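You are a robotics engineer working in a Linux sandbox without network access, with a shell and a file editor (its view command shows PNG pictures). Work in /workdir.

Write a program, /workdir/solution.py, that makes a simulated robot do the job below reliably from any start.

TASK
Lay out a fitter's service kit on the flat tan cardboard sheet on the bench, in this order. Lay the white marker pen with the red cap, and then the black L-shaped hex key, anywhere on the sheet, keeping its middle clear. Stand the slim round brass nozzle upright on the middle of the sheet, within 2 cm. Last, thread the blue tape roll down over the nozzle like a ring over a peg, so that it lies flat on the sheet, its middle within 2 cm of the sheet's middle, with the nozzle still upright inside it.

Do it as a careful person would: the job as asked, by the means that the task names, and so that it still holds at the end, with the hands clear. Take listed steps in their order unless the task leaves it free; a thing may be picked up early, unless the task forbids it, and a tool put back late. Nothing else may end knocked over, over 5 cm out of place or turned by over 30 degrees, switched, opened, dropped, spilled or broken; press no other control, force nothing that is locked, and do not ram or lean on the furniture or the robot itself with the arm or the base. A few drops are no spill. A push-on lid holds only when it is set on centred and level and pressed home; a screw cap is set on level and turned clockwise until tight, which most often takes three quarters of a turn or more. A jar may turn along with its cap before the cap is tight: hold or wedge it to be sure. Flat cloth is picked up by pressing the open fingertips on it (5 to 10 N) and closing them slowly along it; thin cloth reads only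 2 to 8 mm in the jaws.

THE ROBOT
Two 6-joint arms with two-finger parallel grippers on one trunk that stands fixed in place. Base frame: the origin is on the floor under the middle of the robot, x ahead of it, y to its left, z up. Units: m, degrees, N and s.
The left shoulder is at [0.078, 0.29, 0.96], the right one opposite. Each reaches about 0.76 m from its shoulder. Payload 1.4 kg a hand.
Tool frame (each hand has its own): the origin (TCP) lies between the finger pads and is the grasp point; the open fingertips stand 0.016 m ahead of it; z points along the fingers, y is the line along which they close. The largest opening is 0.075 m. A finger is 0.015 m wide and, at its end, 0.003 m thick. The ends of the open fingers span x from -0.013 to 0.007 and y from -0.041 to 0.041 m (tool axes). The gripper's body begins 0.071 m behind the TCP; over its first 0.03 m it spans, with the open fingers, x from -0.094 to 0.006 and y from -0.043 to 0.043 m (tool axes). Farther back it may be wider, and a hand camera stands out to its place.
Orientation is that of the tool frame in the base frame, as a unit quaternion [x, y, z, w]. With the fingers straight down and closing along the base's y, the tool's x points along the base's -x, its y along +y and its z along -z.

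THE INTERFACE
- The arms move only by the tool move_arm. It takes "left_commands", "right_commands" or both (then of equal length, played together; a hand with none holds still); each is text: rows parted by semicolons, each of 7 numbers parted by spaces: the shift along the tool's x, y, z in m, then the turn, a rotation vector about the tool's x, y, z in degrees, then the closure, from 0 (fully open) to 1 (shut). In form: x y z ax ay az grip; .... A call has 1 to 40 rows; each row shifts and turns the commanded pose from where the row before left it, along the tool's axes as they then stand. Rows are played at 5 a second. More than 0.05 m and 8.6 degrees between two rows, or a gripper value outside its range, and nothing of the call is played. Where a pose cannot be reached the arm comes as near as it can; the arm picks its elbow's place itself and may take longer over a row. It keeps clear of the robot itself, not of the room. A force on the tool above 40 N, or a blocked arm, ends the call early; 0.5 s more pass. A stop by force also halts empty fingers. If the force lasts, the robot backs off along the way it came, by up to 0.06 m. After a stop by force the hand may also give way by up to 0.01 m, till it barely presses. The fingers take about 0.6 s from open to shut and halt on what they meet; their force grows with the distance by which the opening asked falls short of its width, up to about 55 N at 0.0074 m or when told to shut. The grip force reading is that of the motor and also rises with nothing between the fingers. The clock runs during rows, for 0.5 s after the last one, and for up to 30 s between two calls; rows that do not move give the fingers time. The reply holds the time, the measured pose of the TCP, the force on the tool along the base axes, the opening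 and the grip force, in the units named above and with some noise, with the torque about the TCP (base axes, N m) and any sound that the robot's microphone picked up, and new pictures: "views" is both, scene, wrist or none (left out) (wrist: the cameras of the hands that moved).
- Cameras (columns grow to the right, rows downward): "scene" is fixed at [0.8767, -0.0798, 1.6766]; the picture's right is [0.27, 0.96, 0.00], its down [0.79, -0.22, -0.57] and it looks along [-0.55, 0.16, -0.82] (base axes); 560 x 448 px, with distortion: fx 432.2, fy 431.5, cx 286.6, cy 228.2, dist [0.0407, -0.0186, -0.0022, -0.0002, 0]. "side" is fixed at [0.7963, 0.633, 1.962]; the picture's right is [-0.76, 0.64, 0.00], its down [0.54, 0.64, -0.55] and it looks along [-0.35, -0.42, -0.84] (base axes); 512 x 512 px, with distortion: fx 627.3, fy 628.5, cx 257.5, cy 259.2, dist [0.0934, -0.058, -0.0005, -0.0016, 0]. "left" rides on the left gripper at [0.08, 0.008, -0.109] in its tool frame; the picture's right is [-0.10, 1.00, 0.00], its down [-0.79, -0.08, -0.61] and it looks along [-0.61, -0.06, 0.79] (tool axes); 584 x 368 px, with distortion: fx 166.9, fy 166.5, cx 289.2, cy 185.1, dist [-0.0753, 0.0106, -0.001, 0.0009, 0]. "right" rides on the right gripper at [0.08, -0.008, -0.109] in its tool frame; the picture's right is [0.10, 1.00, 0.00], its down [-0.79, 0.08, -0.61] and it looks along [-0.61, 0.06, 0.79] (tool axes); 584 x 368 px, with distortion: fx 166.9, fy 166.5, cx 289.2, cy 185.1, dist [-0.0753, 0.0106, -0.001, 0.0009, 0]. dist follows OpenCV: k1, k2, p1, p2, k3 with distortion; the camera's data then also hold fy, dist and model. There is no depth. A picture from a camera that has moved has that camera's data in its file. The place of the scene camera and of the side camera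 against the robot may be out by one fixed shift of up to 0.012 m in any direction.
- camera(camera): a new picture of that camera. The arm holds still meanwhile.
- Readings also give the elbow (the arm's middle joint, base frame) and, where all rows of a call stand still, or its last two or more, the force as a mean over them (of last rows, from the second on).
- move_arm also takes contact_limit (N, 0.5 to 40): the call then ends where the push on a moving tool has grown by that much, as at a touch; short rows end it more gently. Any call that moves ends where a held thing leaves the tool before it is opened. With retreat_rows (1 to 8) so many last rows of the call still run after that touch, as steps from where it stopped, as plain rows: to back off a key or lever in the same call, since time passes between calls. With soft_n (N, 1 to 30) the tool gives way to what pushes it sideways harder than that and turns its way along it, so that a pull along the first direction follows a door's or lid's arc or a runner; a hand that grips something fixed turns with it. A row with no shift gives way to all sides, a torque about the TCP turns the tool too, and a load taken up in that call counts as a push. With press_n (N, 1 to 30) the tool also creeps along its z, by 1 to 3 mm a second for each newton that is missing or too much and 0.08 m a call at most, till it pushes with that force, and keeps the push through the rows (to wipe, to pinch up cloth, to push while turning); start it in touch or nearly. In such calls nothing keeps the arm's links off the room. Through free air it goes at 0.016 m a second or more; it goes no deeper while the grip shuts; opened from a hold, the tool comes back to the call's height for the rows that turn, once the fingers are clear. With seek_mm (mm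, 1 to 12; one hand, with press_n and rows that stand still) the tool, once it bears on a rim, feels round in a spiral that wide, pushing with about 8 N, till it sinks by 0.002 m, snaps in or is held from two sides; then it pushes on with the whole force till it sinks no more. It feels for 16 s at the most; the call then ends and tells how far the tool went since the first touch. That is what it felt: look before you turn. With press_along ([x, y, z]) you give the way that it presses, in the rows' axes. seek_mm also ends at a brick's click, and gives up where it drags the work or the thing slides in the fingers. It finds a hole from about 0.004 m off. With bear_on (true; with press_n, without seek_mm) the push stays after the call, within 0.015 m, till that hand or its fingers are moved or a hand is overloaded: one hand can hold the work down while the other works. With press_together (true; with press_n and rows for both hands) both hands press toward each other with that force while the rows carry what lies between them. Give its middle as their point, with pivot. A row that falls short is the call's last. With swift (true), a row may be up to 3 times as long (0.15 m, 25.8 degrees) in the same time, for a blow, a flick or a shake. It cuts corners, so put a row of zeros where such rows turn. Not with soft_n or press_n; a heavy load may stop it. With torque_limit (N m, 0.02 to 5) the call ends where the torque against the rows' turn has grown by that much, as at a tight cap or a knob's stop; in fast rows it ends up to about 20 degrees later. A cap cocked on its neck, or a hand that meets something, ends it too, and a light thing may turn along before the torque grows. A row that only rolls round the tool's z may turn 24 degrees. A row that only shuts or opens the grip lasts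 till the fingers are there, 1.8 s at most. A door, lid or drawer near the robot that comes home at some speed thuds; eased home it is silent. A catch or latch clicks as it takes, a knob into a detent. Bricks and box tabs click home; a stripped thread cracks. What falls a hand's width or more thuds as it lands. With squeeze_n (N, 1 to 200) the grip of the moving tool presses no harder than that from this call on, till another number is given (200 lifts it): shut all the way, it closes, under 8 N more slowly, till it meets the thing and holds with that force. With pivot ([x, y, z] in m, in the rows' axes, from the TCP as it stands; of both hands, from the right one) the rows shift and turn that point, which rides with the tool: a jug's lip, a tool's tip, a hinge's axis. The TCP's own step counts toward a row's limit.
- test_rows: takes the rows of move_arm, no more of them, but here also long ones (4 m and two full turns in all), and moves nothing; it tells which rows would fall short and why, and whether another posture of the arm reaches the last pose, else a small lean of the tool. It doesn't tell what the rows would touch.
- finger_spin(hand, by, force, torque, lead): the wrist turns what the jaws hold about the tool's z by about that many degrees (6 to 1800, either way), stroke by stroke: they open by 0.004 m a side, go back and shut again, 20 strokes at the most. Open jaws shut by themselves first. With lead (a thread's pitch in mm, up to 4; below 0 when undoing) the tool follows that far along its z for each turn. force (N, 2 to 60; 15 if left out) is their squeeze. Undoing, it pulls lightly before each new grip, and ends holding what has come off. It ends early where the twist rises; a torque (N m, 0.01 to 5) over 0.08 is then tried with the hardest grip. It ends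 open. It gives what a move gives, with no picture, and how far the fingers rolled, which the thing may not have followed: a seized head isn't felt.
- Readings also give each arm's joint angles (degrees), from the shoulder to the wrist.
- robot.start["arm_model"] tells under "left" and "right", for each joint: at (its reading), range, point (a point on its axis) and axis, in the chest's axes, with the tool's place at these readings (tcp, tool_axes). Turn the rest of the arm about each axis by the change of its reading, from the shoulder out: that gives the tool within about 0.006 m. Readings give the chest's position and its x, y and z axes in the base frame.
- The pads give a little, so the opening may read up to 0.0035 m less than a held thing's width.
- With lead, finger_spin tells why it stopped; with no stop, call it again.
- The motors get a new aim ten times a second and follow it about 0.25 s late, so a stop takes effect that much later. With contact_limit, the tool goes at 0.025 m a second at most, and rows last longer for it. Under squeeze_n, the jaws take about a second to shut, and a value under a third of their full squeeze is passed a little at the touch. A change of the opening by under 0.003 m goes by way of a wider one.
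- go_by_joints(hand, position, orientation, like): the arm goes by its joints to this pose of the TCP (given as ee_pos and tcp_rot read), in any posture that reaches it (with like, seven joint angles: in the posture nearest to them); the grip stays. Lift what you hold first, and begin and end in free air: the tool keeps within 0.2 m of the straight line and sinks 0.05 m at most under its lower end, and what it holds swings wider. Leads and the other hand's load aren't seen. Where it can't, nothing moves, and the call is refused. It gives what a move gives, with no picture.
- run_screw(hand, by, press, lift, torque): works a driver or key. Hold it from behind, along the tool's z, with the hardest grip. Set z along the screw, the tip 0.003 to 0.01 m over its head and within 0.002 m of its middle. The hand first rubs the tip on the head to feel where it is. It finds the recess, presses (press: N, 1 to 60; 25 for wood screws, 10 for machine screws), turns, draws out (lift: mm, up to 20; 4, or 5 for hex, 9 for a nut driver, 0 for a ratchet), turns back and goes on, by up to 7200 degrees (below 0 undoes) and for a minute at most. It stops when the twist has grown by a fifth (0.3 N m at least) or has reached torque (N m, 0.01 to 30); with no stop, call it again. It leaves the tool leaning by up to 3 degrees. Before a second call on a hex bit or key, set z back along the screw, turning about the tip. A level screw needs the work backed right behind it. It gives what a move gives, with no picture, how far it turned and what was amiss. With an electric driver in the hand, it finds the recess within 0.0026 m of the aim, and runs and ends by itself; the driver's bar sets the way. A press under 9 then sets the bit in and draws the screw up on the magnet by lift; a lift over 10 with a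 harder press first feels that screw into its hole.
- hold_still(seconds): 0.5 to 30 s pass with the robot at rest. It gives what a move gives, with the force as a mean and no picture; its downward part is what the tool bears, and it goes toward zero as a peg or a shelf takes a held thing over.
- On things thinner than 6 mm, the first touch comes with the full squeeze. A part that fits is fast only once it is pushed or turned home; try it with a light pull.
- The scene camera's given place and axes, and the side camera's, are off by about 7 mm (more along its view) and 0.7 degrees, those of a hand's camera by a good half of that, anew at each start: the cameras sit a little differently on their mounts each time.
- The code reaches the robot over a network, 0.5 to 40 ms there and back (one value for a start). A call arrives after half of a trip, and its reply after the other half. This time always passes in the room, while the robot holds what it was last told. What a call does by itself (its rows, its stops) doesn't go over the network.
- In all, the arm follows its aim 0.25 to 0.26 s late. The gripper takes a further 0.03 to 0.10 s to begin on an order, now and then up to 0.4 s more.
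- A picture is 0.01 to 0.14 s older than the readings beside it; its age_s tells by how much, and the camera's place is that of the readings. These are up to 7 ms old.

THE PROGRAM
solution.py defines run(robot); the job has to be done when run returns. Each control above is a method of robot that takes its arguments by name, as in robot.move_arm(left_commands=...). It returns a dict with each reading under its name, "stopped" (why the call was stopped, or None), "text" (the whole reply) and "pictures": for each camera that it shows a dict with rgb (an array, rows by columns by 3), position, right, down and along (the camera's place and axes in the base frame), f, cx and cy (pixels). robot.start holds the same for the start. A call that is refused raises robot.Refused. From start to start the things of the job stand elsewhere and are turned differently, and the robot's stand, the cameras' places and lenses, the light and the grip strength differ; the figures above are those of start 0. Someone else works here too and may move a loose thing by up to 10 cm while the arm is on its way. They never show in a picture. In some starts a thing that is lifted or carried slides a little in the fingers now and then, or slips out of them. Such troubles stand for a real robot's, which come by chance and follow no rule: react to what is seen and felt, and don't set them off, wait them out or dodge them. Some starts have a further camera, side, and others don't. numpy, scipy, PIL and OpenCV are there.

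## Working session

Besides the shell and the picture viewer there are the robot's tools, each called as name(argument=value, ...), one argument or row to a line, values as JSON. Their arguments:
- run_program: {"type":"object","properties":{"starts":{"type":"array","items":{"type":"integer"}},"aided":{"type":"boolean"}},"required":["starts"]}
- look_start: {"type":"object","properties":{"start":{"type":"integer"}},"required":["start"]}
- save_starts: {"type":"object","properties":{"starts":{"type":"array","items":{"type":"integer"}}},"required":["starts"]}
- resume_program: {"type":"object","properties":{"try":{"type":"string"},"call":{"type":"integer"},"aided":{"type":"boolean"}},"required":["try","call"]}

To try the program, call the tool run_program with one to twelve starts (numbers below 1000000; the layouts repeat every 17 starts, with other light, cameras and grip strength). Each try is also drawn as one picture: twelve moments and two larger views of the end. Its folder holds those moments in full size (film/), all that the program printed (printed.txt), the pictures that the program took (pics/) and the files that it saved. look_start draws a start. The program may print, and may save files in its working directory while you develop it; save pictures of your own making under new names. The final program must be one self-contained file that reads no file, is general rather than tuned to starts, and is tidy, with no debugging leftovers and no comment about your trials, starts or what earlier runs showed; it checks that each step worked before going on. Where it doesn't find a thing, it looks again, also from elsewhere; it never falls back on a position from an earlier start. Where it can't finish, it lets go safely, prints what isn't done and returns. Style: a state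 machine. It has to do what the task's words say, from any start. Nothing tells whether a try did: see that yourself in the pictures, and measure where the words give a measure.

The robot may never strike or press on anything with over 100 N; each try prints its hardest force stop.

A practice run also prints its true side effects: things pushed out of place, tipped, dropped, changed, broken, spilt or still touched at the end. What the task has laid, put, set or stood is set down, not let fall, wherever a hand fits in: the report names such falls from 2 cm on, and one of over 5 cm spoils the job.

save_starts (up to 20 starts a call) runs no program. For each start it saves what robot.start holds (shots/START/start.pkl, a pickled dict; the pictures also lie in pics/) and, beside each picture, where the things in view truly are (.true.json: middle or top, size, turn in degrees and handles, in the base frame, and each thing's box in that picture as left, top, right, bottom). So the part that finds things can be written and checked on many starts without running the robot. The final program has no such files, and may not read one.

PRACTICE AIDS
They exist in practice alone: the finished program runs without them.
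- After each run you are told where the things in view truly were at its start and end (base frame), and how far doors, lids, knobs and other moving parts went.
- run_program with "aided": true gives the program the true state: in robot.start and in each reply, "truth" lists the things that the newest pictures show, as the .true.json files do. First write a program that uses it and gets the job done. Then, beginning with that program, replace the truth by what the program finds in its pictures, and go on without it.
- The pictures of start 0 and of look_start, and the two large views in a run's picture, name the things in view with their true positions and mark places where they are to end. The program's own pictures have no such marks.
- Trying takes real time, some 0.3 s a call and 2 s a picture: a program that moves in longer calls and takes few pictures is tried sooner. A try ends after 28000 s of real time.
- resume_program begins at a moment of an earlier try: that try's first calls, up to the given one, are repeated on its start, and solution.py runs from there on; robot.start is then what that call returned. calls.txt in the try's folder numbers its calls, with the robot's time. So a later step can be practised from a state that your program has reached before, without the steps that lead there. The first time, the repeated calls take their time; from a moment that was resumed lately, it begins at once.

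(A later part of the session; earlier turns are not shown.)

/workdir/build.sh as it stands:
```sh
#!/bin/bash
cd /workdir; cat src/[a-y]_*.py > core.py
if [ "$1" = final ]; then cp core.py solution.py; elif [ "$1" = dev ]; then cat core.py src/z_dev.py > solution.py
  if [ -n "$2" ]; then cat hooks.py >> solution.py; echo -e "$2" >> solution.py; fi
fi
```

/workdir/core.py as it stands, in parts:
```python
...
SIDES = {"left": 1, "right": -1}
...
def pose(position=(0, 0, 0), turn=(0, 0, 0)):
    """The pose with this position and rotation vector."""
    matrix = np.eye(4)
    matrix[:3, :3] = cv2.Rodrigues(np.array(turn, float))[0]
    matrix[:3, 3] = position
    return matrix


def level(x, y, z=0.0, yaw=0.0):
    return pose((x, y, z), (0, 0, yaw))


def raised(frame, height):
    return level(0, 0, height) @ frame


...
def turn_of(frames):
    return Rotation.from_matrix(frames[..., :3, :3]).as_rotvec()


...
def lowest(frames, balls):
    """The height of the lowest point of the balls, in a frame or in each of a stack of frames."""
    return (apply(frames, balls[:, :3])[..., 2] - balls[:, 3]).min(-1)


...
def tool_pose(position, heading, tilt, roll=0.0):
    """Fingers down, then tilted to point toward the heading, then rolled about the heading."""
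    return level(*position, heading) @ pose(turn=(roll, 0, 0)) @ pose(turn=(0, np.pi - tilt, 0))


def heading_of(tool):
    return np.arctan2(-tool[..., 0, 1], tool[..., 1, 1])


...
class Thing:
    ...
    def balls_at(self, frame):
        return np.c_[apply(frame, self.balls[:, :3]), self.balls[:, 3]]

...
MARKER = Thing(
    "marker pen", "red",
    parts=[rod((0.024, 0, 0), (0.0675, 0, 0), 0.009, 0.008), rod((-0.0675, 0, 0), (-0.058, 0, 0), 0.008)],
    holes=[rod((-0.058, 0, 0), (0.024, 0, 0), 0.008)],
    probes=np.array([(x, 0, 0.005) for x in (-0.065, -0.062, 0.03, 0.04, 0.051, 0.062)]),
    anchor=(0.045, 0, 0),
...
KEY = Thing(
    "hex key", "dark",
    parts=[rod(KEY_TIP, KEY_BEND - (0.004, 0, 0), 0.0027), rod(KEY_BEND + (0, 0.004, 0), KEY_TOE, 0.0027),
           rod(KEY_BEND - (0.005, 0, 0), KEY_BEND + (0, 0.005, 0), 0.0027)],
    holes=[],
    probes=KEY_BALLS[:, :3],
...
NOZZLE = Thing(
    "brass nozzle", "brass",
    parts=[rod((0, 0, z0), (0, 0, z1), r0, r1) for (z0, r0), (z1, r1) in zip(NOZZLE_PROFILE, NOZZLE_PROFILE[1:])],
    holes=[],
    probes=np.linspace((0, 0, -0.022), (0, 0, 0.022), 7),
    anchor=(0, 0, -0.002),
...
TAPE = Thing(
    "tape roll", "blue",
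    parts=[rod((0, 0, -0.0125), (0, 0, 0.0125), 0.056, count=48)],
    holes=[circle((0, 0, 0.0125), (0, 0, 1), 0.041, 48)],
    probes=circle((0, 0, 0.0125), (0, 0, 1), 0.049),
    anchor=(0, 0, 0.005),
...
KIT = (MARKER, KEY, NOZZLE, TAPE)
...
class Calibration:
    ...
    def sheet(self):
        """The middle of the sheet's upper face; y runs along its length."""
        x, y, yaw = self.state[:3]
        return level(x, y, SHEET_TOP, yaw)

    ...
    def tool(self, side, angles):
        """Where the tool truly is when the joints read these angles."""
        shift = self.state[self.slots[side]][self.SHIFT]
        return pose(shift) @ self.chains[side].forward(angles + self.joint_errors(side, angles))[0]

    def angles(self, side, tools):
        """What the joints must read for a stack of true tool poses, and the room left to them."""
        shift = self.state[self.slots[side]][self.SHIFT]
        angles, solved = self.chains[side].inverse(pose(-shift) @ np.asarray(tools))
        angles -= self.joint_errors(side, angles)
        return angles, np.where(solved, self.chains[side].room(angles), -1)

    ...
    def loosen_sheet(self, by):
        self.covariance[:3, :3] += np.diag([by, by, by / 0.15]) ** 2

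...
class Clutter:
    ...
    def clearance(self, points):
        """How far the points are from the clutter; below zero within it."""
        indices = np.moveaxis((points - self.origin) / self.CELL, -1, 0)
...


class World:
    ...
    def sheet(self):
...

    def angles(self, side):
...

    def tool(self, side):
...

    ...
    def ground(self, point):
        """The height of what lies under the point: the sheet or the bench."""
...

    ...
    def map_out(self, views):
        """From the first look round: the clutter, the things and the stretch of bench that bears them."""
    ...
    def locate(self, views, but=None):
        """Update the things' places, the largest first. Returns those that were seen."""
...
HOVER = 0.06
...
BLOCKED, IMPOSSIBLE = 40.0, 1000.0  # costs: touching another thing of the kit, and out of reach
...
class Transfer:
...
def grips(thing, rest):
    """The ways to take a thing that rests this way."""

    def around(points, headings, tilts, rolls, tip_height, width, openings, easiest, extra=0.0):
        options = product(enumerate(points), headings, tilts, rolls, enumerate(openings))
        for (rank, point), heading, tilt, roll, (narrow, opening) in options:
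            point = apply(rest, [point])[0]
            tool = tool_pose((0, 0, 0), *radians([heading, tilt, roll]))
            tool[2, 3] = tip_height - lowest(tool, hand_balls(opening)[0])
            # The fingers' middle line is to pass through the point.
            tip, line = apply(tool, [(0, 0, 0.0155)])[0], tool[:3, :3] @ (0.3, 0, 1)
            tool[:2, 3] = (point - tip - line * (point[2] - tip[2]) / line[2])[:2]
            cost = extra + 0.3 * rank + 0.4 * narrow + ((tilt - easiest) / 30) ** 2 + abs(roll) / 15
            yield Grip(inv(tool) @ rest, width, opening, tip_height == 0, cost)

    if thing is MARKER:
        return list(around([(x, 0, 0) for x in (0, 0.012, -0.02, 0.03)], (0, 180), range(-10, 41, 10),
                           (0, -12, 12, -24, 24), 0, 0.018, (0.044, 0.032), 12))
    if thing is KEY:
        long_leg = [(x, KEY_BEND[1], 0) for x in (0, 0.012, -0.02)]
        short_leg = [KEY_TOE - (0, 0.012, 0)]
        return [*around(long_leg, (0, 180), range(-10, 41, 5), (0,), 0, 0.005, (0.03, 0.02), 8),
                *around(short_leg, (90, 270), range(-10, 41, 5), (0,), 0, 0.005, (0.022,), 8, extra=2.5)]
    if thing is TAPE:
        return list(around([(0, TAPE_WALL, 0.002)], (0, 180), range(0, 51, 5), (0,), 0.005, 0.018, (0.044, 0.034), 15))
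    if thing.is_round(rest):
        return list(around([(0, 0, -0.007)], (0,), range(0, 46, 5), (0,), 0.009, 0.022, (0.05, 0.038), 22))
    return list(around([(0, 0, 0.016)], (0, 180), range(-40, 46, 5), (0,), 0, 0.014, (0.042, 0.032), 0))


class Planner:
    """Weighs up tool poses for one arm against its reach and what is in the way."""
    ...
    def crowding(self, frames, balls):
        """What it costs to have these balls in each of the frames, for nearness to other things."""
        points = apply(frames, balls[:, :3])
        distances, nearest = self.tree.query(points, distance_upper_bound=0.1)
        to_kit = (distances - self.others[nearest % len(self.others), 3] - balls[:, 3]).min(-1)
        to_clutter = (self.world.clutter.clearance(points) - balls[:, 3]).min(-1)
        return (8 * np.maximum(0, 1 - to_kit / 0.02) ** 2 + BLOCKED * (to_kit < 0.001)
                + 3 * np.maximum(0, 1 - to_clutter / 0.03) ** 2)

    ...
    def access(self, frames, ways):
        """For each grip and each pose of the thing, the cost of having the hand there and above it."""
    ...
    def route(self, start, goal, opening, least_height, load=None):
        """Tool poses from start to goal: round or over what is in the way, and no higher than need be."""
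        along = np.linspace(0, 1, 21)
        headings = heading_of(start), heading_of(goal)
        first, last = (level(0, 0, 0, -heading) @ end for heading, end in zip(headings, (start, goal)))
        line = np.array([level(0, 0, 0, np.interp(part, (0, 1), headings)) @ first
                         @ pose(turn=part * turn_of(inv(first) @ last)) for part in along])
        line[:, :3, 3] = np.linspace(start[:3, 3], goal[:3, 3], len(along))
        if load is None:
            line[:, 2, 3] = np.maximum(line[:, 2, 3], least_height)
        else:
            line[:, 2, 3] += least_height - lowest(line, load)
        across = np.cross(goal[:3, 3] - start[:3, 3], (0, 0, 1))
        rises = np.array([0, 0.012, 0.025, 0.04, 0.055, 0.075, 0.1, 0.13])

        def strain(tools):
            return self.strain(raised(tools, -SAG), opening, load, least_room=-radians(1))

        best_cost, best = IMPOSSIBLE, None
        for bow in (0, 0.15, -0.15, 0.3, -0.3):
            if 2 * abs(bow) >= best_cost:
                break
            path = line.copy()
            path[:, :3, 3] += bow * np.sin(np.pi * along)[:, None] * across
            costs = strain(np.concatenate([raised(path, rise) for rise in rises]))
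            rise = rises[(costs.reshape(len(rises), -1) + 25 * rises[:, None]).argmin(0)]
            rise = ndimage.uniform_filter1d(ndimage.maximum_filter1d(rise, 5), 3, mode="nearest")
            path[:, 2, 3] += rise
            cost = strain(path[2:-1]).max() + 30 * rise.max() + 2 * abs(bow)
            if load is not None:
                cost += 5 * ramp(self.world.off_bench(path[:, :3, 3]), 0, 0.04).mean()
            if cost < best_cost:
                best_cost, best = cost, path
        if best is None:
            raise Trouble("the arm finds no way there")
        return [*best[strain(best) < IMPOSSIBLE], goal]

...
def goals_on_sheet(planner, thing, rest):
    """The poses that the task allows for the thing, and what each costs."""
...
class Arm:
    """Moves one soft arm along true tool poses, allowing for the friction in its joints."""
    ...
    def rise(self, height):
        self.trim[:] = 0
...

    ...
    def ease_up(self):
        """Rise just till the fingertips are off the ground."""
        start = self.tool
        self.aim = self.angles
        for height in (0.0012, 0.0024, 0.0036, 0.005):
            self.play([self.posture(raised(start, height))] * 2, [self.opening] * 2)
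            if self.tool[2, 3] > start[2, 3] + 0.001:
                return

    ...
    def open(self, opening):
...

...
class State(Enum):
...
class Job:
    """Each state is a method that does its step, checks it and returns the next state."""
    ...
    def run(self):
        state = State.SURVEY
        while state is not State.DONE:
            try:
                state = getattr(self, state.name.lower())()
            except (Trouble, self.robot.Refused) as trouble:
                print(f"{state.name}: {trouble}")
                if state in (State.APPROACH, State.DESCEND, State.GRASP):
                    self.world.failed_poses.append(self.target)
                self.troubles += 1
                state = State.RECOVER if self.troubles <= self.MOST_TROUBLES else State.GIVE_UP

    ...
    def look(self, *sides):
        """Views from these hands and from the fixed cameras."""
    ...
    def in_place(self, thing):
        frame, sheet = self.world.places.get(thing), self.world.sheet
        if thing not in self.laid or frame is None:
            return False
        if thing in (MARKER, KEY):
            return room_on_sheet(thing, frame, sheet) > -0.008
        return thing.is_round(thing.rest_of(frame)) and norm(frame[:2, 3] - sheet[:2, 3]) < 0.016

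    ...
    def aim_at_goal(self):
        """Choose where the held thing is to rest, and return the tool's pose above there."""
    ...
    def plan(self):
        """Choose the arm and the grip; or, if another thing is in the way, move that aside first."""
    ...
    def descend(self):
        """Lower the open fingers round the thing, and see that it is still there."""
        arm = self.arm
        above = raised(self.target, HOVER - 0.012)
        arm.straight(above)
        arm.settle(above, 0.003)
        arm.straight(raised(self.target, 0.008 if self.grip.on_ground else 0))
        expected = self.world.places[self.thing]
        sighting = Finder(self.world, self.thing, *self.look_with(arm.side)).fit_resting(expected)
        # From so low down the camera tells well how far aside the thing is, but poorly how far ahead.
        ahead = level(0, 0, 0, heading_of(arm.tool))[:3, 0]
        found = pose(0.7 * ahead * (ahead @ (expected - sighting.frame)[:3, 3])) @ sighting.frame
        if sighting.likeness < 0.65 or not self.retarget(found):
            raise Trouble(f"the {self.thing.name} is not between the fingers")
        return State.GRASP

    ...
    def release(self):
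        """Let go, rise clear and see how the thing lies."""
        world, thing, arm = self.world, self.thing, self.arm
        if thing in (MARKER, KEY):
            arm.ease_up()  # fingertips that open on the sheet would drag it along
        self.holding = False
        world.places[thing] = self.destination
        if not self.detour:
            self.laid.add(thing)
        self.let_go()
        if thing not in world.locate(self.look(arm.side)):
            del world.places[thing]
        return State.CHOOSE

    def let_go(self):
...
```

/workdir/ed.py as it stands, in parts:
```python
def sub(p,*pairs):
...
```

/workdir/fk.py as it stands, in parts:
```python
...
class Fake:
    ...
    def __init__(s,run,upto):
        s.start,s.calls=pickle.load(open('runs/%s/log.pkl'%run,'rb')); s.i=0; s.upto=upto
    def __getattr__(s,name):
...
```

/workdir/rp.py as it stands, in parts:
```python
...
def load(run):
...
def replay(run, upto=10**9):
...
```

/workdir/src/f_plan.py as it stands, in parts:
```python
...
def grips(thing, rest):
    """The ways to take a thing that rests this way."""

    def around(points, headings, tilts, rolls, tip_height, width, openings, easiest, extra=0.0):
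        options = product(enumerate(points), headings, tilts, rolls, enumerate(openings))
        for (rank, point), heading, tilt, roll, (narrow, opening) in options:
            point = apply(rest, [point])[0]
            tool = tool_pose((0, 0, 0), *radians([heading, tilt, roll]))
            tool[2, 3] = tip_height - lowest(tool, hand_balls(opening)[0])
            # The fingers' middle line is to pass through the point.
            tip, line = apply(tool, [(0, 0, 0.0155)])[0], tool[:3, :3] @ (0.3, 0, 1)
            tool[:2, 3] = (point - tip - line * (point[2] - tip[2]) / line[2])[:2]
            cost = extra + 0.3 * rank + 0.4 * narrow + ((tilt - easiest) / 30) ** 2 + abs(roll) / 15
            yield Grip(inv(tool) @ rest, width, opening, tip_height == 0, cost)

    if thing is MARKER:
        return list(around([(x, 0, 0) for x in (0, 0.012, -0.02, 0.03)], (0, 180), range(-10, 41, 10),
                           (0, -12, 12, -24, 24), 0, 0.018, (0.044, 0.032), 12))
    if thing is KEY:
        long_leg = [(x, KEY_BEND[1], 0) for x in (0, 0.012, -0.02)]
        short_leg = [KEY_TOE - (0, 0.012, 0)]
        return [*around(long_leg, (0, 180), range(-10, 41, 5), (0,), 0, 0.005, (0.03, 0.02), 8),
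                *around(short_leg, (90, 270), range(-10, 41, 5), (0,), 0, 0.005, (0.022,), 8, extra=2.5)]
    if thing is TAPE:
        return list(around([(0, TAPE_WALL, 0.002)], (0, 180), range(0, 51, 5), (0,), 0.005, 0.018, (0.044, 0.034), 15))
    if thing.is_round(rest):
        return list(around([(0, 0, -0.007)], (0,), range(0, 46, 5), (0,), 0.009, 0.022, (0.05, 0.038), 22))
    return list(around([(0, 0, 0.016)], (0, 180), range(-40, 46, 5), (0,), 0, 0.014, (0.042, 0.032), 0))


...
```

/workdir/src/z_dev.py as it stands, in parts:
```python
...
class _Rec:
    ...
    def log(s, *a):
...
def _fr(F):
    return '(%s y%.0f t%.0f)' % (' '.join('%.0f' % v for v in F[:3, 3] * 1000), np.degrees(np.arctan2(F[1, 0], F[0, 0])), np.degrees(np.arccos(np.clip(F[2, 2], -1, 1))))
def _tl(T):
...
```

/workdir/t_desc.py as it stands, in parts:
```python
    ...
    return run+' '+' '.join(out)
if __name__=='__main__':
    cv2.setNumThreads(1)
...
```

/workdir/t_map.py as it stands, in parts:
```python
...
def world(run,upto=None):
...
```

```bash
cd /workdir && cat ed.py && python - <<'E'
from ed import sub
sub('f_plan.py','''        along = np.linspace(0, 1, 21)
        headings = heading_of(start), heading_of(goal)
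        first, last = (level(0, 0, 0, -heading) @ end for heading, end in zip(headings, (start, goal)))
        line = np.array([level(0, 0, 0, np.interp(part, (0, 1), headings)) @ first
                         @ pose(turn=part * turn_of(inv(first) @ last)) for part in along])
        line[:, :3, 3] = np.linspace(start[:3, 3], goal[:3, 3], len(along))
        if load is None:
            line[:, 2, 3] = np.maximum(line[:, 2, 3], least_height)
        else:
            line[:, 2, 3] += least_height - lowest(line, load)
        across = np.cross(goal[:3, 3] - start[:3, 3], (0, 0, 1))
''','''        calibration, along = self.world.calibration, np.linspace(0, 1, 21)
        sweep = calibration.tool(self.side, np.linspace(*calibration.angles(self.side, [start, goal])[0], len(along)))
        line = np.linspace(start[:3, 3], goal[:3, 3], len(along))
        if load is None:
            sweep[:, 2, 3] = np.maximum(line[:, 2], least_height)
        else:
            sweep[:, 2, 3] += least_height - lowest(sweep, load)
        across = np.sin(np.pi * along)[:, None] * np.cross(line[-1] - line[0], (0, 0, 1))
        tracks = [(2 * abs(bow), line + bow * across) for bow in (0, 0.15, -0.15, 0.3, -0.3)] + [(1, sweep[:, :3, 3])]
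''','''        for bow in (0, 0.15, -0.15, 0.3, -0.3):
            if 2 * abs(bow) >= best_cost:
                break
            path = line.copy()
            path[:, :3, 3] += bow * np.sin(np.pi * along)[:, None] * across
''','''        for extra, track in tracks:
            if extra >= best_cost:
                break
            path = sweep.copy()
            path[:, :2, 3] = track[:, :2]
''','30 * rise.max() + 2 * abs(bow)','30 * rise.max() + extra',
'+ 3 * np.maximum(0, 1 - to_clutter / 0.03) ** 2)','+ 5 * np.maximum(0, 1 - to_clutter / 0.03) ** 2)',
'0.005, 0.018, (0.044, 0.034), 15','0.006, 0.018, (0.044, 0.034), 15',
'''    return list(around([(0, 0, 0.016)], (0, 180), range(-40, 46, 5), (0,), 0, 0.014, (0.042, 0.032), 0))
''','''    # A lying nozzle is held best by its collar, but can be stood up only by its tip.
    return [*around([(0, 0, -0.007)], (0, 180), range(-10, 41, 10), (0,), 0, 0.022, (0.05, 0.038), 10),
            *around([(0, 0, 0.016)], (0, 180), range(-40, 46, 5), (0,), 0, 0.014, (0.042, 0.032), 0, extra=0.5)]
''')
sub('g_arm.py','''        for height in (0.0012, 0.0024, 0.0036, 0.005):''','''        for height in (0.002, 0.0035, 0.005, 0.0065):''','start[2, 3] + 0.001:','start[2, 3] + 0.002:')
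sub('h_job.py','''                if state in (State.APPROACH, State.DESCEND, State.GRASP):''','''                if state in (State.APPROACH, State.DESCEND, State.GRASP, State.CARRY):''',
'''        if thing in (MARKER, KEY):
            arm.ease_up()  # fingertips that open on the sheet would drag it along
''','''        if thing is not NOZZLE:
            arm.ease_up()  # fingertips that open on the sheet would drag it along
''','''        self.let_go()
        if thing not in world.locate(self.look(arm.side)):''','''        self.let_go()
        world.calibration.loosen_sheet(0.005)
        if thing not in world.locate(self.look(arm.side)):''','sighting.likeness < 0.65','sighting.likeness < 0.58')
E
./build.sh dev
cat > t_plan.py <<'E'
# planner alone: a thing at random places; are the steps and their routes found?
import core as C, fk, sys, time, pickle, os
from core import *
from multiprocessing import Pool
def one(a):
    run,name,n=a; thing={'n':NOZZLE,'m':MARKER,'k':KEY,'t':TAPE}[name[0]]
    s,c=pickle.load(open('runs/%s/log.pkl'%run,'rb'))
    import rp
    views=[]
    for i,st,vs,w,tr in rp.replay(run,20):
        if st.startswith('survey'): views+=vs
    w.map_out(views)
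    class R: start=s; Refused=KeyError
    job=Job(R); job.world=w
    for side in SIDES: job.arms[side]=Arm(R,w,side)
    base=dict(w.places); rng=np.random.default_rng(int(run.split('t')[-1])); out=[]; tool={}
    Arm.tool=property(lambda self: tool[self.side])
    for th in KIT[:KIT.index(thing)]:
        side='left' if th is MARKER else 'right'
        fr,co=goals_on_sheet(Planner(w,ignoring={th}),th,th.rests[0]); co=co+5*norm((fr-w.places[th])[:,:2,3],axis=1); w.places[th]=fr[co.argmin()]
    base=dict(w.places); hist={}
    for k in range(n):
        w.places=dict(base); w.failed_poses=[]
        u=rng.uniform(); p=base[thing][:2,3]*u+(1-u)*w.sheet[:2,3]+rng.uniform(-.1,.1,2)
        F=level(*p,w.ground((*p,0)),rng.uniform(-np.pi,np.pi))@thing.rests[-1 if name=='nl' else 0]
        P=Planner(w,ignoring={thing})
        if P.crowding(F[None],thing.balls)[0]>=BLOCKED or w.clutter.clearance(thing.balls_at(F)[:,:3]).min()<0 or p[0]<w.sheet[0,3]-.16: continue
        w.places[thing]=F; log=''
        for side in SIDES: tool[side]=tool_pose((0.27,SIDES[side]*.43,.2),0,radians(5))
        try:
            for step in range(5):
                job.thing=thing; job.plan(); sd=job.arm.side; th=job.thing
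                cost=Planner(w,sd,{th}).access((job.target@job.grip.in_hand)[None],[job.grip])[0,0]
                log+=sd[0]+(th.name[:3] if th is not thing else '')+('!' if cost>=BLOCKED else '')
                Planner(w,sd).route(tool[sd],raised(job.target,HOVER),job.grip.opening,0.1)
                tool[sd]=raised(job.target,0.045); above=job.aim_at_goal()
                Planner(w,sd,{th}).route(tool[sd],above,job.grip.width,0.045,th.balls_at(job.grip.in_hand))
                w.places[th]=job.destination; tool[sd]=raised(job.target,0.06)
                Planner(w,sd).route(tool[sd],tool_pose((0.27,SIDES[sd]*.43,.2),0,radians(5)),0.075,0.1)
                if not job.detour: break
            else: log+=' LOOP'
        except Trouble as e: log+=' FAIL '+str(e)
        hist[log]=hist.get(log,0)+1
        if ' ' in log: out.append('%s y%.0f'%((p*1000).round(),np.degrees(np.arctan2(-F[0,1],F[1,1]))))
    return run,name,hist,out
if __name__=='__main__':
    with Pool(2) as P:
        for r in P.imap(one,[(run,nm,int(sys.argv[2])) for run in sys.argv[3:] for nm in sys.argv[1].split(',')]): print(*r,flush=True)
E
export OMP_NUM_THREADS=1 OPENBLAS_NUM_THREADS=1; time python t_plan.py nl 40 013_start62 013_start55 013_start59 013_start53 013_start54 013_start60
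```

```text
def sub(p,*pairs):
    p='/workdir/src/'+p; s=open(p).read()
    for a,b in zip(pairs[::2],pairs[1::2]):
        assert s.count(a)==1,(p,a,s.count(a)); s=s.replace(a,b)
    open(p,'w').write(s)
013_start62 nl {' FAIL no arm can move the brass nozzle': 1, 'l': 9, 'rr': 14, 'r': 7} ['[ 545. -108.] y-76']
013_start55 nl {' FAIL no arm can move the brass nozzle': 3, 'r': 16, 'rr': 14, 'rmarlr': 1} ['[ 613. -324.] y-97', '[ 628. -134.] y115', '[ 591. -174.] y110']
013_start59 nl {'rr': 4, 'rl': 8, 'l': 18, 'r': 5, 'lr': 1} []
013_start53 nl {'r': 18, 'rr': 14, 'l': 4} []
013_start54 nl {'r': 15, 'rr': 13, 'l': 6} []
013_start60 nl {'r': 16, 'rr': 16, 'rhexl': 1, 'l': 2} []
real	3m13.694s
user	5m57.711s
sys	0m1.738s
```

```bash
cd /workdir && python - <<'E'
from ed import sub
sub('f_plan.py','''range(-10, 41, 10), (0,), 0, 0.022, (0.05, 0.038), 10)''','''range(-10, 41, 10), rolls, 0, 0.022, (0.046, 0.034), 10)''',
'''    if thing is MARKER:
        return list(around([(x, 0, 0) for x in (0, 0.012, -0.02, 0.03)], (0, 180), range(-10, 41, 10),
                           (0, -12, 12, -24, 24), 0, 0.018, (0.044, 0.032), 12))''','''    rolls = (0, -12, 12, -24, 24)
    if thing is MARKER:
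        barrel = [(x, 0, 0) for x in (0, 0.012, -0.02, 0.03)]
        return list(around(barrel, (0, 180), range(-10, 41, 10), rolls, 0, 0.018, (0.044, 0.032), 12))''')
E
./build.sh dev; export OMP_NUM_THREADS=1 OPENBLAS_NUM_THREADS=1; time python t_plan.py nl 40 013_start62 013_start55; time python t_plan.py m,k,n,t 30 013_start55 013_start59 013_start57 010_start33
```

```text
013_start62 nl {'rr': 15, 'l': 9, 'r': 7} []
013_start55 nl {'rr': 17, 'r': 16, 'rmarlr': 1} []
013_start55 m {'r': 10, 'l': 9} []
013_start55 k {'r': 20} []
013_start55 n {'r': 30} []
013_start55 t {'l': 5, 'r': 11} []
013_start59 m {'l': 18, 'r': 1} []
013_start59 k {'r': 26, 'l': 1} []
013_start59 n {'r': 5, 'l': 23} []
013_start59 t {'r': 8, 'l': 2} []
013_start57 m {'l': 3, 'r': 11} []
013_start57 k {'r': 30} []
013_start57 n {'r': 30} []
013_start57 t {'r': 13, 'l': 2} []
010_start33 m {'r': 8, 'l': 8} []
010_start33 k {'r': 27, 'l': 1} []
010_start33 n {'r': 27} []
010_start33 t {'r': 9, 'l': 1} []
real	1m24.400s
user	2m33.406s
sys	0m1.949s

real	2m8.572s
user	4m2.532s
sys	0m0.711s
```

```bash
cd /workdir && cat hooks.py && ./build.sh dev '_DROPS = KIT; _NOSIDE = True' && cp core.py core_014.py
```

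```text
_done = set()
def _drop(job, part, tilt=0.0):
    """Carry part of the way, then let the thing fall."""
    arm = job.arm; above = job.aim_at_goal()
    path = Planner(job.world, arm.side, {job.thing}).route(arm.tool, above, job.grip.width, 0.045, job.thing.balls_at(job.grip.in_hand))
    path = path[:max(2, int(len(path) * part))]
    arm.travel(path, 0.12)
    if tilt: arm.straight(nudged(arm.tool, np.r_[0, 0, 0, tilt], arm.tool[:3, 3]))
    arm.play([arm.aim] * 2, [0.06, 0.06]); arm.rise(0.02); arm.play([arm.aim] * 2, [0, 0])
    raise Trouble('TEST drop')
def _HOOK(job, name, r):
    rng = np.random.default_rng(int(abs(job.robot.start['left_ee_pos'][0]) * 1e4) + len(_done))
    if name == 'grasp' and r is State.CARRY and job.thing not in _done and job.thing in _DROPS:
        _done.add(job.thing); a = rng.uniform(0, 2 * np.pi)
        _drop(job, rng.uniform(0.1, 1.1), tuple(0.42 * np.array([np.cos(a), np.sin(a), 0])) if job.thing is NOZZLE else 0)
```

run_program(
  starts=[62,21,41,49,65,67],
  aided=true,
)

```text
start 62: the program ran to its end; ended at 355 s after 293 calls; force stops 0; side effects: tape roll was dropped, not set down; picture: runs/014_start62/film.png
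truly, at the start (base frame, m): marker pen middle [0.445, 0.335, 0.769], turned 166.0 degrees; corrugated layer pad middle [0.47, -0.05, 0.761], turned 0.0 degrees; hex key middle [0.498, -0.337, 0.762], turned -158.0 degrees; brass nozzle middle [0.52, -0.238, 0.785], turned -153.0 degrees; masking tape middle [0.45, 0.2, 0.772], turned -90.0 degrees; brass fitting middle [0.66, 0.122, 0.807], turned -26.0 degrees; brass fitting middle [0.659, 0.086, 0.807], turned -139.0 degrees; brass fitting middle [0.66, 0.228, 0.807], turned 157.0 degrees; brass fitting middle [0.659, 0.264, 0.807], turned -80.0 degrees; brass fitting middle [0.696, 0.123, 0.807], turned -150.0 degrees; brass fitting middle [0.697, 0.086, 0.807], turned 159.0 degrees; brass fitting middle [0.66, 0.301, 0.807], turned 157.0 degrees; brass fitting middle [0.696, 0.227, 0.807], turned 28.0 degrees; brass fitting middle [0.696, 0.264, 0.807], turned 85.0 degrees; brass fitting middle [0.659, 0.338, 0.807], turned 160.0 degrees
truly, at the end (base frame, m): marker pen middle [0.47, 0.067, 0.771], turned 165.0 degrees; corrugated layer pad middle [0.473, -0.046, 0.761], turned -1.0 degrees; hex key middle [0.454, -0.181, 0.765], turned 164.0 degrees; brass nozzle middle [0.469, -0.044, 0.788], turned 30.0 degrees; masking tape middle [0.467, -0.05, 0.775], turned -90.0 degrees; bench carton front flap middle [0.604, -0.475, 0.84], turned to 258.0 degrees (shut 0.0, open 240.0); brass fitting middle [0.659, 0.448, 0.807], turned 161.0 degrees; brass fitting middle [0.659, 0.411, 0.807], turned 40.0 degrees; brass fitting middle [0.66, 0.485, 0.807], turned 90.0 degrees; brass fitting middle [0.66, 0.375, 0.807], turned 164.0 degrees; brass fitting middle [0.659, 0.338, 0.807], turned 160.0 degrees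; brass fitting middle [0.66, 0.301, 0.807], turned 157.0 degrees; brass fitting middle [0.659, 0.264, 0.807], turned -80.0 degrees; brass fitting middle [0.696, 0.448, 0.807], turned 156.0 degrees
truly, parts that move: bench carton front flap turns from 0 (shut) to 240 (open) degrees: 258 at the start, 258 to 258 on the way, 258 at the end; bench carton left flap turns from 0 (shut) to 240 (open) degrees: 255 at the start, 255 to 255 on the way, 255 at the end; bench carton right flap turns from 0 (shut) to 240 (open) degrees: 255 at the start, 255 to 255 on the way, 255 at the end
GRASP: TEST drop
GRASP: TEST drop
GRASP: TEST drop
GRASP: the brass nozzle is not in the hand
GRASP: TEST drop
The kit is laid out.

start 21: the program ran to its end; ended at 381 s after 311 calls; force stops 0; side effects: none; picture: runs/014_start21/film.png
truly, at the start (base frame, m): marker pen middle [0.482, 0.318, 0.769], turned -131.0 degrees; corrugated layer pad middle [0.524, -0.104, 0.761], turned 174.0 degrees; hex key middle [0.594, -0.447, 0.762], turned 43.0 degrees; brass nozzle middle [0.544, -0.301, 0.785], turned -71.0 degrees; masking tape middle [0.511, 0.168, 0.772], turned -168.0 degrees
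truly, at the end (base frame, m): marker pen middle [0.54, 0.019, 0.772], turned 173.0 degrees; corrugated layer pad middle [0.526, -0.104, 0.761], turned 174.0 degrees; hex key middle [0.527, -0.216, 0.765], turned 8.0 degrees; brass nozzle middle [0.524, -0.101, 0.788], turned -111.0 degrees; masking tape middle [0.518, -0.106, 0.775], turned -177.0 degrees; bench carton front flap middle [0.654, -0.525, 0.84], turned to 258.0 degrees (shut 0.0, open 240.0)
truly, parts that move: bench carton front flap turns from 0 (shut) to 240 (open) degrees: 258 at the start, 258 to 258 on the way, 258 at the end; bench carton left flap turns from 0 (shut) to 240 (open) degrees: 255 at the start, 255 to 255 on the way, 255 at the end; bench carton right flap turns from 0 (shut) to 240 (open) degrees: 255 at the start, 255 to 255 on the way, 255 at the end; leak tester clamp turns from 0 (shut) to 100 (open) degrees: 100 at the start, 100 to 100 on the way, 100 at the end
GRASP: TEST drop
GRASP: TEST drop
GRASP: TEST drop
GRASP: TEST drop
The kit is laid out.

start 41: the program ran to its end; ended at 361 s after 284 calls; force stops 0; side effects: none; picture: runs/014_start41/film.png
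truly, at the start (base frame, m): marker pen middle [0.524, 0.36, 0.769], turned -120.0 degrees; corrugated layer pad middle [0.47, 0.0, 0.761], turned 0.0 degrees; hex key middle [0.378, -0.298, 0.762], turned -113.0 degrees; brass nozzle middle [0.592, -0.317, 0.785], turned 0.0 degrees; masking tape middle [0.403, 0.25, 0.772], turned 173.0 degrees; brass fitting middle [0.659, 0.136, 0.807], turned -139.0 degrees; brass fitting middle [0.66, 0.172, 0.807], turned -26.0 degrees; bench carton front flap middle [0.604, -0.425, 0.84], turned to 258.0 degrees (shut 0.0, open 240.0); brass fitting middle [0.66, 0.278, 0.807], turned 157.0 degrees
truly, at the end (base frame, m): marker pen middle [0.468, 0.11, 0.772], turned 165.0 degrees; corrugated layer pad middle [0.47, 0.0, 0.761], turned 0.0 degrees; hex key middle [0.478, -0.122, 0.765], turned 165.0 degrees; brass nozzle middle [0.468, -0.001, 0.788], turned 69.0 degrees; masking tape middle [0.446, 0.026, 0.803], turned -164.0 degrees; bench carton front flap middle [0.614, -0.431, 0.84], turned to 258.0 degrees (shut 0.0, open 240.0); brass fitting middle [0.66, 0.425, 0.807], turned 164.0 degrees; brass fitting middle [0.659, 0.461, 0.807], turned 40.0 degrees; brass fitting middle [0.659, 0.388, 0.807], turned 160.0 degrees; brass fitting middle [0.659, 0.498, 0.807], turned 161.0 degrees; brass fitting middle [0.66, 0.351, 0.807], turned 157.0 degrees; brass fitting middle [0.66, 0.535, 0.807], turned 90.0 degrees; brass fitting middle [0.659, 0.314, 0.807], turned -80.0 degrees; brass fitting middle [0.66, 0.278, 0.807], turned 157.0 degrees
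truly, parts that move: bench carton front flap turns from 0 (shut) to 240 (open) degrees: 258 at the start, 258 to 258 on the way, 258 at the end; bench carton left flap turns from 0 (shut) to 240 (open) degrees: 255 at the start, 255 to 255.9 on the way, 255.9 at the end; bench carton right flap turns from 0 (shut) to 240 (open) degrees: 255 at the start, 255 to 255.1 on the way, 255.1 at the end; bench carton back flap turns from 0 (shut) to 240 (open) degrees: 258 at the start, 258 to 258.2 on the way, 258.2 at the end; leak tester clamp turns from 0 (shut) to 100 (open) degrees: 100 at the start, 100 to 100 on the way, 100 at the end; leak test start button slides from 0 (shut) to 5 (open) mm: -0 at the start, -0 to -0 on the way, -0 at the end
GRASP: TEST drop
DESCEND: the hex key is not between the fingers
GRASP: TEST drop
GRASP: a pose is out of reach
GRASP: TEST drop
The tape roll is nowhere to be seen.
Not done: tape roll

start 49: the program ran to its end; ended at 346 s after 285 calls; force stops 0; side effects: none; picture: runs/014_start49/film.png
truly, at the start (base frame, m): marker pen middle [0.543, 0.307, 0.769], turned 80.0 degrees; corrugated layer pad middle [0.496, -0.105, 0.761], turned 3.0 degrees; hex key middle [0.472, -0.354, 0.762], turned -156.0 degrees; brass nozzle middle [0.581, -0.425, 0.785], turned -136.0 degrees; masking tape middle [0.489, 0.136, 0.772], turned 86.0 degrees; brass fitting middle [0.66, 0.435, 0.807], turned 90.0 degrees; brass fitting middle [0.659, 0.398, 0.807], turned 161.0 degrees; brass fitting middle [0.659, 0.361, 0.807], turned 40.0 degrees; brass fitting middle [0.66, 0.325, 0.807], turned 164.0 degrees; brass fitting middle [0.659, 0.288, 0.807], turned 160.0 degrees; bench carton front flap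 middle [0.604, -0.525, 0.84], turned to 258.0 degrees (shut 0.0, open 240.0); brass fitting middle [0.696, 0.436, 0.807], turned -33.0 degrees; brass fitting middle [0.696, 0.398, 0.807], turned 156.0 degrees; brass fitting middle [0.66, 0.251, 0.807], turned 157.0 degrees; brass fitting middle [0.696, 0.361, 0.807], turned 42.0 degrees
truly, at the end (base frame, m): marker pen middle [0.504, -0.215, 0.771], turned 16.0 degrees; corrugated layer pad middle [0.507, -0.114, 0.761], turned 2.0 degrees; hex key middle [0.514, -0.005, 0.765], turned 156.0 degrees; brass nozzle middle [0.509, -0.118, 0.788], turned 148.0 degrees; masking tape middle [0.506, -0.112, 0.775], turned 117.0 degrees; bench carton front flap middle [0.604, -0.525, 0.84], turned to 258.0 degrees (shut 0.0, open 240.0); brass fitting middle [0.66, 0.435, 0.807], turned 90.0 degrees; brass fitting middle [0.659, 0.398, 0.807], turned 161.0 degrees; brass fitting middle [0.659, 0.361, 0.807], turned 40.0 degrees; brass fitting middle [0.66, 0.325, 0.807], turned 164.0 degrees; brass fitting middle [0.659, 0.288, 0.807], turned 160.0 degrees
truly, parts that move: bench carton front flap turns from 0 (shut) to 240 (open) degrees: 258 at the start, 258 to 258 on the way, 258 at the end; bench carton left flap turns from 0 (shut) to 240 (open) degrees: 255 at the start, 255 to 255 on the way, 255 at the end; bench carton right flap turns from 0 (shut) to 240 (open) degrees: 255 at the start, 255 to 255 on the way, 255 at the end
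DESCEND: the marker pen is not between the fingers
GRASP: TEST drop
GRASP: stopped in row 7 (right hand): the held thing left the tool; the commanded pose is now the measured one
GRASP: TEST drop
GRASP: TEST drop
GRASP: the tape roll is not in the hand
GRASP: TEST drop
The kit is laid out.

start 65: the program ran to its end; ended at 492 s after 391 calls; force stops 0; side effects: none; picture: runs/014_start65/film.png
truly, at the start (base frame, m): marker pen middle [0.412, 0.447, 0.769], turned 71.0 degrees; corrugated layer pad middle [0.459, -0.085, 0.761], turned 21.0 degrees; hex key middle [0.493, -0.384, 0.762], turned 155.0 degrees; brass nozzle middle [0.509, -0.3, 0.785], turned -95.0 degrees; masking tape middle [0.465, 0.221, 0.772], turned 4.0 degrees; bench carton front flap middle [0.604, -0.475, 0.84], turned to 258.0 degrees (shut 0.0, open 240.0); brass fitting middle [0.659, 0.448, 0.807], turned 161.0 degrees; brass fitting middle [0.66, 0.485, 0.807], turned 90.0 degrees; brass fitting middle [0.659, 0.411, 0.807], turned 40.0 degrees; brass fitting middle [0.66, 0.375, 0.807], turned 164.0 degrees; brass fitting middle [0.659, 0.338, 0.807], turned 160.0 degrees; brass fitting middle [0.659, 0.086, 0.807], turned -139.0 degrees
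truly, at the end (base frame, m): marker pen middle [0.416, 0.024, 0.772], turned 7.0 degrees; corrugated layer pad middle [0.458, -0.073, 0.761], turned 23.0 degrees; hex key middle [0.493, -0.19, 0.765], turned -157.0 degrees; brass nozzle middle [0.46, -0.075, 0.788], turned -122.0 degrees; masking tape middle [0.458, -0.07, 0.775], turned 13.0 degrees; bench carton front flap middle [0.604, -0.475, 0.84], turned to 258.0 degrees (shut 0.0, open 240.0); brass fitting middle [0.659, 0.448, 0.807], turned 161.0 degrees; brass fitting middle [0.659, 0.411, 0.807], turned 40.0 degrees; brass fitting middle [0.66, 0.485, 0.807], turned 90.0 degrees; brass fitting middle [0.66, 0.375, 0.807], turned 164.0 degrees; brass fitting middle [0.659, 0.338, 0.807], turned 160.0 degrees; brass fitting middle [0.66, 0.301, 0.807], turned 157.0 degrees; brass fitting middle [0.659, 0.264, 0.807], turned -80.0 degrees; brass fitting middle [0.696, 0.448, 0.807], turned 156.0 degrees; brass fitting middle [0.696, 0.411, 0.807], turned 42.0 degrees; brass fitting middle [0.696, 0.486, 0.807], turned -33.0 degrees
truly, parts that move: bench carton front flap turns from 0 (shut) to 240 (open) degrees: 258 at the start, 258 to 258 on the way, 258 at the end; bench carton left flap turns from 0 (shut) to 240 (open) degrees: 255 at the start, 255 to 255 on the way, 255 at the end; bench carton right flap turns from 0 (shut) to 240 (open) degrees: 255 at the start, 255 to 255 on the way, 255 at the end
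DESCEND: the marker pen is not between the fingers
GRASP: TEST drop
GRASP: TEST drop
GRASP: the hex key is not in the hand
GRASP: TEST drop
CARRY: stopped in row 16 (right hand): the held thing left the tool; the commanded pose is now the measured one
GRASP: TEST drop
The kit is laid out.

start 67: the program ran to its end; ended at 403 s after 321 calls; force stops 0; side effects: sample nozzle tipped; tape roll was dropped, not set down; picture: runs/014_start67/film.png
truly, at the start (base frame, m): marker pen middle [0.51, 0.274, 0.769], turned 159.0 degrees; corrugated layer pad middle [0.52, -0.1, 0.761], turned 0.0 degrees; hex key middle [0.469, -0.332, 0.762], turned -130.0 degrees; brass nozzle middle [0.629, -0.401, 0.785], turned 86.0 degrees; masking tape middle [0.48, 0.148, 0.772], turned -169.0 degrees
truly, at the end (base frame, m): marker pen middle [0.517, 0.024, 0.773], turned 180.0 degrees; corrugated layer pad middle [0.524, -0.097, 0.761], turned 0.0 degrees; hex key middle [0.492, -0.226, 0.765], turned 163.0 degrees; brass nozzle middle [0.53, -0.096, 0.788], turned -146.0 degrees; masking tape middle [0.522, -0.096, 0.775], turned -143.0 degrees; bench carton front flap middle [0.654, -0.525, 0.84], turned to 258.0 degrees (shut 0.0, open 240.0)
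truly, parts that move: bench carton front flap turns from 0 (shut) to 240 (open) degrees: 258 at the start, 258 to 258 on the way, 258 at the end; bench carton left flap turns from 0 (shut) to 240 (open) degrees: 255 at the start, 255 to 255 on the way, 255 at the end; bench carton right flap turns from 0 (shut) to 240 (open) degrees: 255 at the start, 255 to 255 on the way, 255 at the end; bench carton back flap turns from 0 (shut) to 240 (open) degrees: 258 at the start, 258 to 258 on the way, 258 at the end
GRASP: TEST drop
GRASP: TEST drop
GRASP: TEST drop
GRASP: TEST drop
The kit is laid out.
```

```bash
cd /workdir && grep -E " bra " runs/014_start67/log.txt | cut -c1-200; grep -E "inspect" runs/014_start67/log.txt | cut -c1-250;  grep -E " bra " runs/014_start41/log.txt | cut -c1-200 | head -8; grep -E " bra " runs/014_start62/log.txt | cut -c1-200 | sed -n 4,20p
```

```text
#137 172s cpu0.2 plan bra r target(623 -399 25 h-30 t35 r0) open 0.038 -> APPROACH
#141 177s cpu0.5 approach bra r at(626 -403 25 y-30 t0) TRUE(629 -401 25 y86 t0) -> DESCEND
#145 182s cpu0.1 descend bra r at(626 -400 25 y-30 t0) TRUE(629 -401 25 y86 t0) -> GRASP
#154 195s cpu0.4 grasp bra r tool(593 -352 187 h-31 t33 r23) off[  77. -259.  160.] gap 0.0 held(598 -355 187 y-30 t23) TRUE(624 -401 60 y86 t1) INH[ 19. -73. 115.] -> TROUBLE TEST drop
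#158 198s cpu0.4 recover bra r at(597 -374 11 y78 t97) TRUE(602 -373 11 y-17 t90) -> CHOOSE
#158 198s cpu3.0 plan bra r target(595 -363 22 h-102 t10 r24) open 0.034 DETOUR -> APPROACH
#161 205s cpu0.5 approach bra r at(597 -372 10 y79 t97) TRUE(602 -373 11 y-17 t90) -> DESCEND
#164 208s cpu0.1 descend bra r at(596 -371 10 y79 t97) TRUE(602 -373 11 y-17 t90) -> GRASP
#173 217s cpu0.3 grasp bra r tool(588 -359 59 h-101 t10 r23) off[-5.  1. 37.] gap 21.0 held(591 -369 48 y85 t97) TRUE(595 -372 48 y-13 t91) INH[-1.  4.  2.] -> CARRY
#176 219s cpu0.6 carry bra r tool(525 -289 60 h-100 t10 r23) off[-3.  0. 38.] gap 21.0 held(527 -300 49 y86 t97) TRUE(531 -303 47 y-11 t91) INH[-2.  3.  4.] -> SET_DOWN
#182 226s cpu0.1 set_down bra r tool(530 -289 22 h-100 t10 r25) off[3. 1. 1.] gap 21.0 held(533 -299 11 y72 t97) -> RELEASE
#186 231s cpu0.5 release bra r at(553 -307 11 y68 t97) sheet(521 -96 3 y0 t0) TRUE(558 -309 11 y-18 t97) -> CHOOSE
#186 231s cpu0.5 plan bra r target(544 -330 14 h68 t45 r-0) open 0.042 -> APPROACH
#189 240s cpu0.5 approach bra r at(554 -307 10 y68 t97) TRUE(558 -309 11 y-18 t97) -> DESCEND
#192 243s cpu0.1 descend bra r at(555 -308 10 y69 t97) TRUE(558 -309 11 y-18 t97) -> GRASP
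#201 252s cpu0.3 grasp bra r tool(546 -330 58 h69 t45 r-0) off[-0. -0. 44.] gap 14.1 held(554 -308 50 y65 t97) TRUE(558 -308 50 y-18 t97) INH[-1. -3.  1.] -> CARRY
#207 263s cpu1.2 carry bra r tool(523 -107 119 h-80 t-51 r-0) off[-0. -0. 38.] gap 14.1 held(520 -96 66 y100 t1) TRUE(523 -101 93 y167 t1) INH[ 17.   1. -21.] -> SET_DOWN
#227 283s cpu0.1 set_down bra r tool(532 -104 68 h-80 t-53 r4) off[  9.   2. -13.] gap 14.0 held(533 -91 16 y100 t5) -> RELEASE
#231 287s cpu0.4 release bra r at(521 -95 13 y-1 t97) sheet(522 -95 3 y0 t0) TRUE(535 -97 14 y82 t93) -> CHOOSE
#231 287s cpu0.5 plan bra l target(496 -95 17 h-1 t45 r-0) open 0.042 -> APPROACH
#236 299s cpu0.7 approach bra l at(532 -96 13 y1 t97) TRUE(535 -97 14 y82 t93) -> DESCEND
#239 302s cpu0.1 descend bra l at(532 -95 13 y1 t97) TRUE(535 -97 14 y82 t93) -> GRASP
#252 316s cpu0.3 grasp bra l tool(509 -95 52 h1 t45 r-0) off[ 1.  1. 35.] gap 20.7 held(529 -94 47 y-0 t96) TRUE(532 -95 47 y88 t91) INH[-2. -1.  3.] -> CARRY
#255 324s cpu0.7 carry bra l tool(513 -97 79 h-160 t-50 r-1) off[-2.  1. 32.] gap 20.7 held(519 -94 60 y20 t1) TRUE(523 -93 56 y-146 t174) INH[-0.  0.  6.] -> SET_DOWN
#263 333s cpu0.1 set_down bra l tool(516 -99 52 h-159 t-52 r1) off[ 1. -1.  4.] gap 20.7 held(523 -96 32 y21 t1) -> RELEASE
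#267 337s cpu0.4 release bra l at(530 -94 28 y25 t0) sheet(522 -95 3 y0 t0) TRUE(530 -96 28 y-146 t180) -> CHOOSE
#321 403s cpu0.7 inspect  r sheet(521 -95 3 y0 t0)mar(517 24 12 y-180 t0) hex(482 -211 6 y163 t0) bra(528 -99 28 y0 t0) tap(520 -95 16 y84 t0) -> DONE
#141 167s cpu0.2 plan bra r target(582 -313 25 h-40 t30 r0) open 0.050 -> APPROACH
#145 172s cpu0.6 approach bra r at(588 -318 25 y-40 t0) TRUE(592 -317 25 y0 t0) -> DESCEND
#148 176s cpu0.1 descend bra r at(587 -317 25 y-40 t0) TRUE(592 -317 25 y0 t0) -> GRASP
#157 187s cpu0.4 grasp bra r tool(567 -278 153 h-40 t28 r-0) off[ 104. -282.  123.] gap 21.0 held(573 -282 151 y-40 t2) TRUE(589 -315 63 y2 t1) INH[ 12. -14.  94.] -> TROUBLE a pose is out of reach
#157 187s cpu0.0 recover bra r at(586 -315 65 y-40 t1) TRUE(589 -315 63 y2 t1) -> CARRY
#160 189s cpu0.5 carry bra r tool(463 -215 69 h-40 t30 r-0) off[-2.  1. 42.] gap 21.0 held(468 -219 67 y-40 t0) TRUE(472 -220 63 y1 t2) INH[-1.  2.  5.] -> SET_DOWN
#166 196s cpu0.1 set_down bra r tool(465 -215 30 h-40 t30 r0) off[0. 1. 3.] gap 21.0 held(470 -219 28 y-40 t0) -> RELEASE
#170 201s cpu0.5 release bra r at(471 -220 25 y-38 t0) sheet(468 -1 3 y-0 t0) TRUE(474 -219 25 y2 t0) -> CHOOSE
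#143 172s cpu0.3 grasp bra r tool(501 -204 93 h83 t16 r-23) off[  35. -149.   63.] gap 0.0 held(502 -199 91 y81 t24) TRUE(519 -238 69 y-152 t0) INH[ 43. -11.  17.] -> TROUBLE TEST drop
#147 175s cpu0.5 recover bra r at(548 -277 11 y-153 t97) TRUE(554 -282 11 y-50 t97) -> CHOOSE
#147 175s cpu3.0 plan bra r target(537 -283 16 h27 t30 r0) open 0.046 DETOUR -> APPROACH
#150 182s cpu0.5 approach bra r at(549 -280 10 y-153 t97) TRUE(554 -282 11 y-50 t97) -> DESCEND
#153 185s cpu0.1 descend bra r at(548 -280 10 y-153 t97) TRUE(554 -282 11 y-50 t97) -> GRASP
#162 196s cpu0.0 grasp bra r tool(534 -287 58 h27 t29 r0) off[-3. -1. 42.] gap 0.9 held(545 -281 53 y-157 t98) TRUE(554 -282 11 y-50 t97) INH[14. -5. 40.] -> TROUBLE the brass nozzle is not in the han
#166 200s cpu0.5 recover bra r at(518 -282 11 y-158 t97) TRUE(523 -283 11 y105 t97) -> CHOOSE
#166 200s cpu2.8 plan bra r target(508 -286 16 h22 t10 r0) open 0.046 DETOUR -> APPROACH
#169 205s cpu0.5 approach bra r at(519 -280 11 y-158 t97) TRUE(523 -283 11 y105 t97) -> DESCEND
#172 208s cpu0.1 descend bra r at(519 -279 11 y-159 t97) TRUE(523 -283 11 y105 t97) -> GRASP
#182 218s cpu0.3 grasp bra r tool(505 -282 59 h22 t9 r0) off[-3.  1. 43.] gap 21.2 held(516 -278 53 y-160 t98) TRUE(519 -281 52 y103 t97) INH[-2. -4.  1.] -> CARRY
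#185 223s cpu0.6 carry bra r tool(500 -271 57 h100 t10 r0) off[-2.  1. 41.] gap 21.2 held(498 -259 51 y-82 t97) TRUE(503 -262 51 y-178 t97) INH[ 3. -4. -0.] -> SET_DOWN
#193 231s cpu0.1 set_down bra r tool(500 -271 17 h100 t10 r0) off[-2.  1.  0.] gap 21.2 held(498 -259 11 y-84 t97) -> RELEASE
#197 236s cpu0.6 release bra r at(488 -259 11 y-88 t97) sheet(466 -50 3 y-0 t0) TRUE(493 -263 11 y-177 t97) -> CHOOSE
#197 236s cpu0.5 plan bra r target(488 -236 15 h-88 t40 r0) open 0.042 -> APPROACH
#201 246s cpu0.7 approach bra r at(488 -262 10 y-88 t97) TRUE(493 -263 11 y-177 t97) -> DESCEND
#204 250s cpu0.1 descend bra r at(488 -263 10 y-89 t97) TRUE(493 -263 11 y-177 t97) -> GRASP
```

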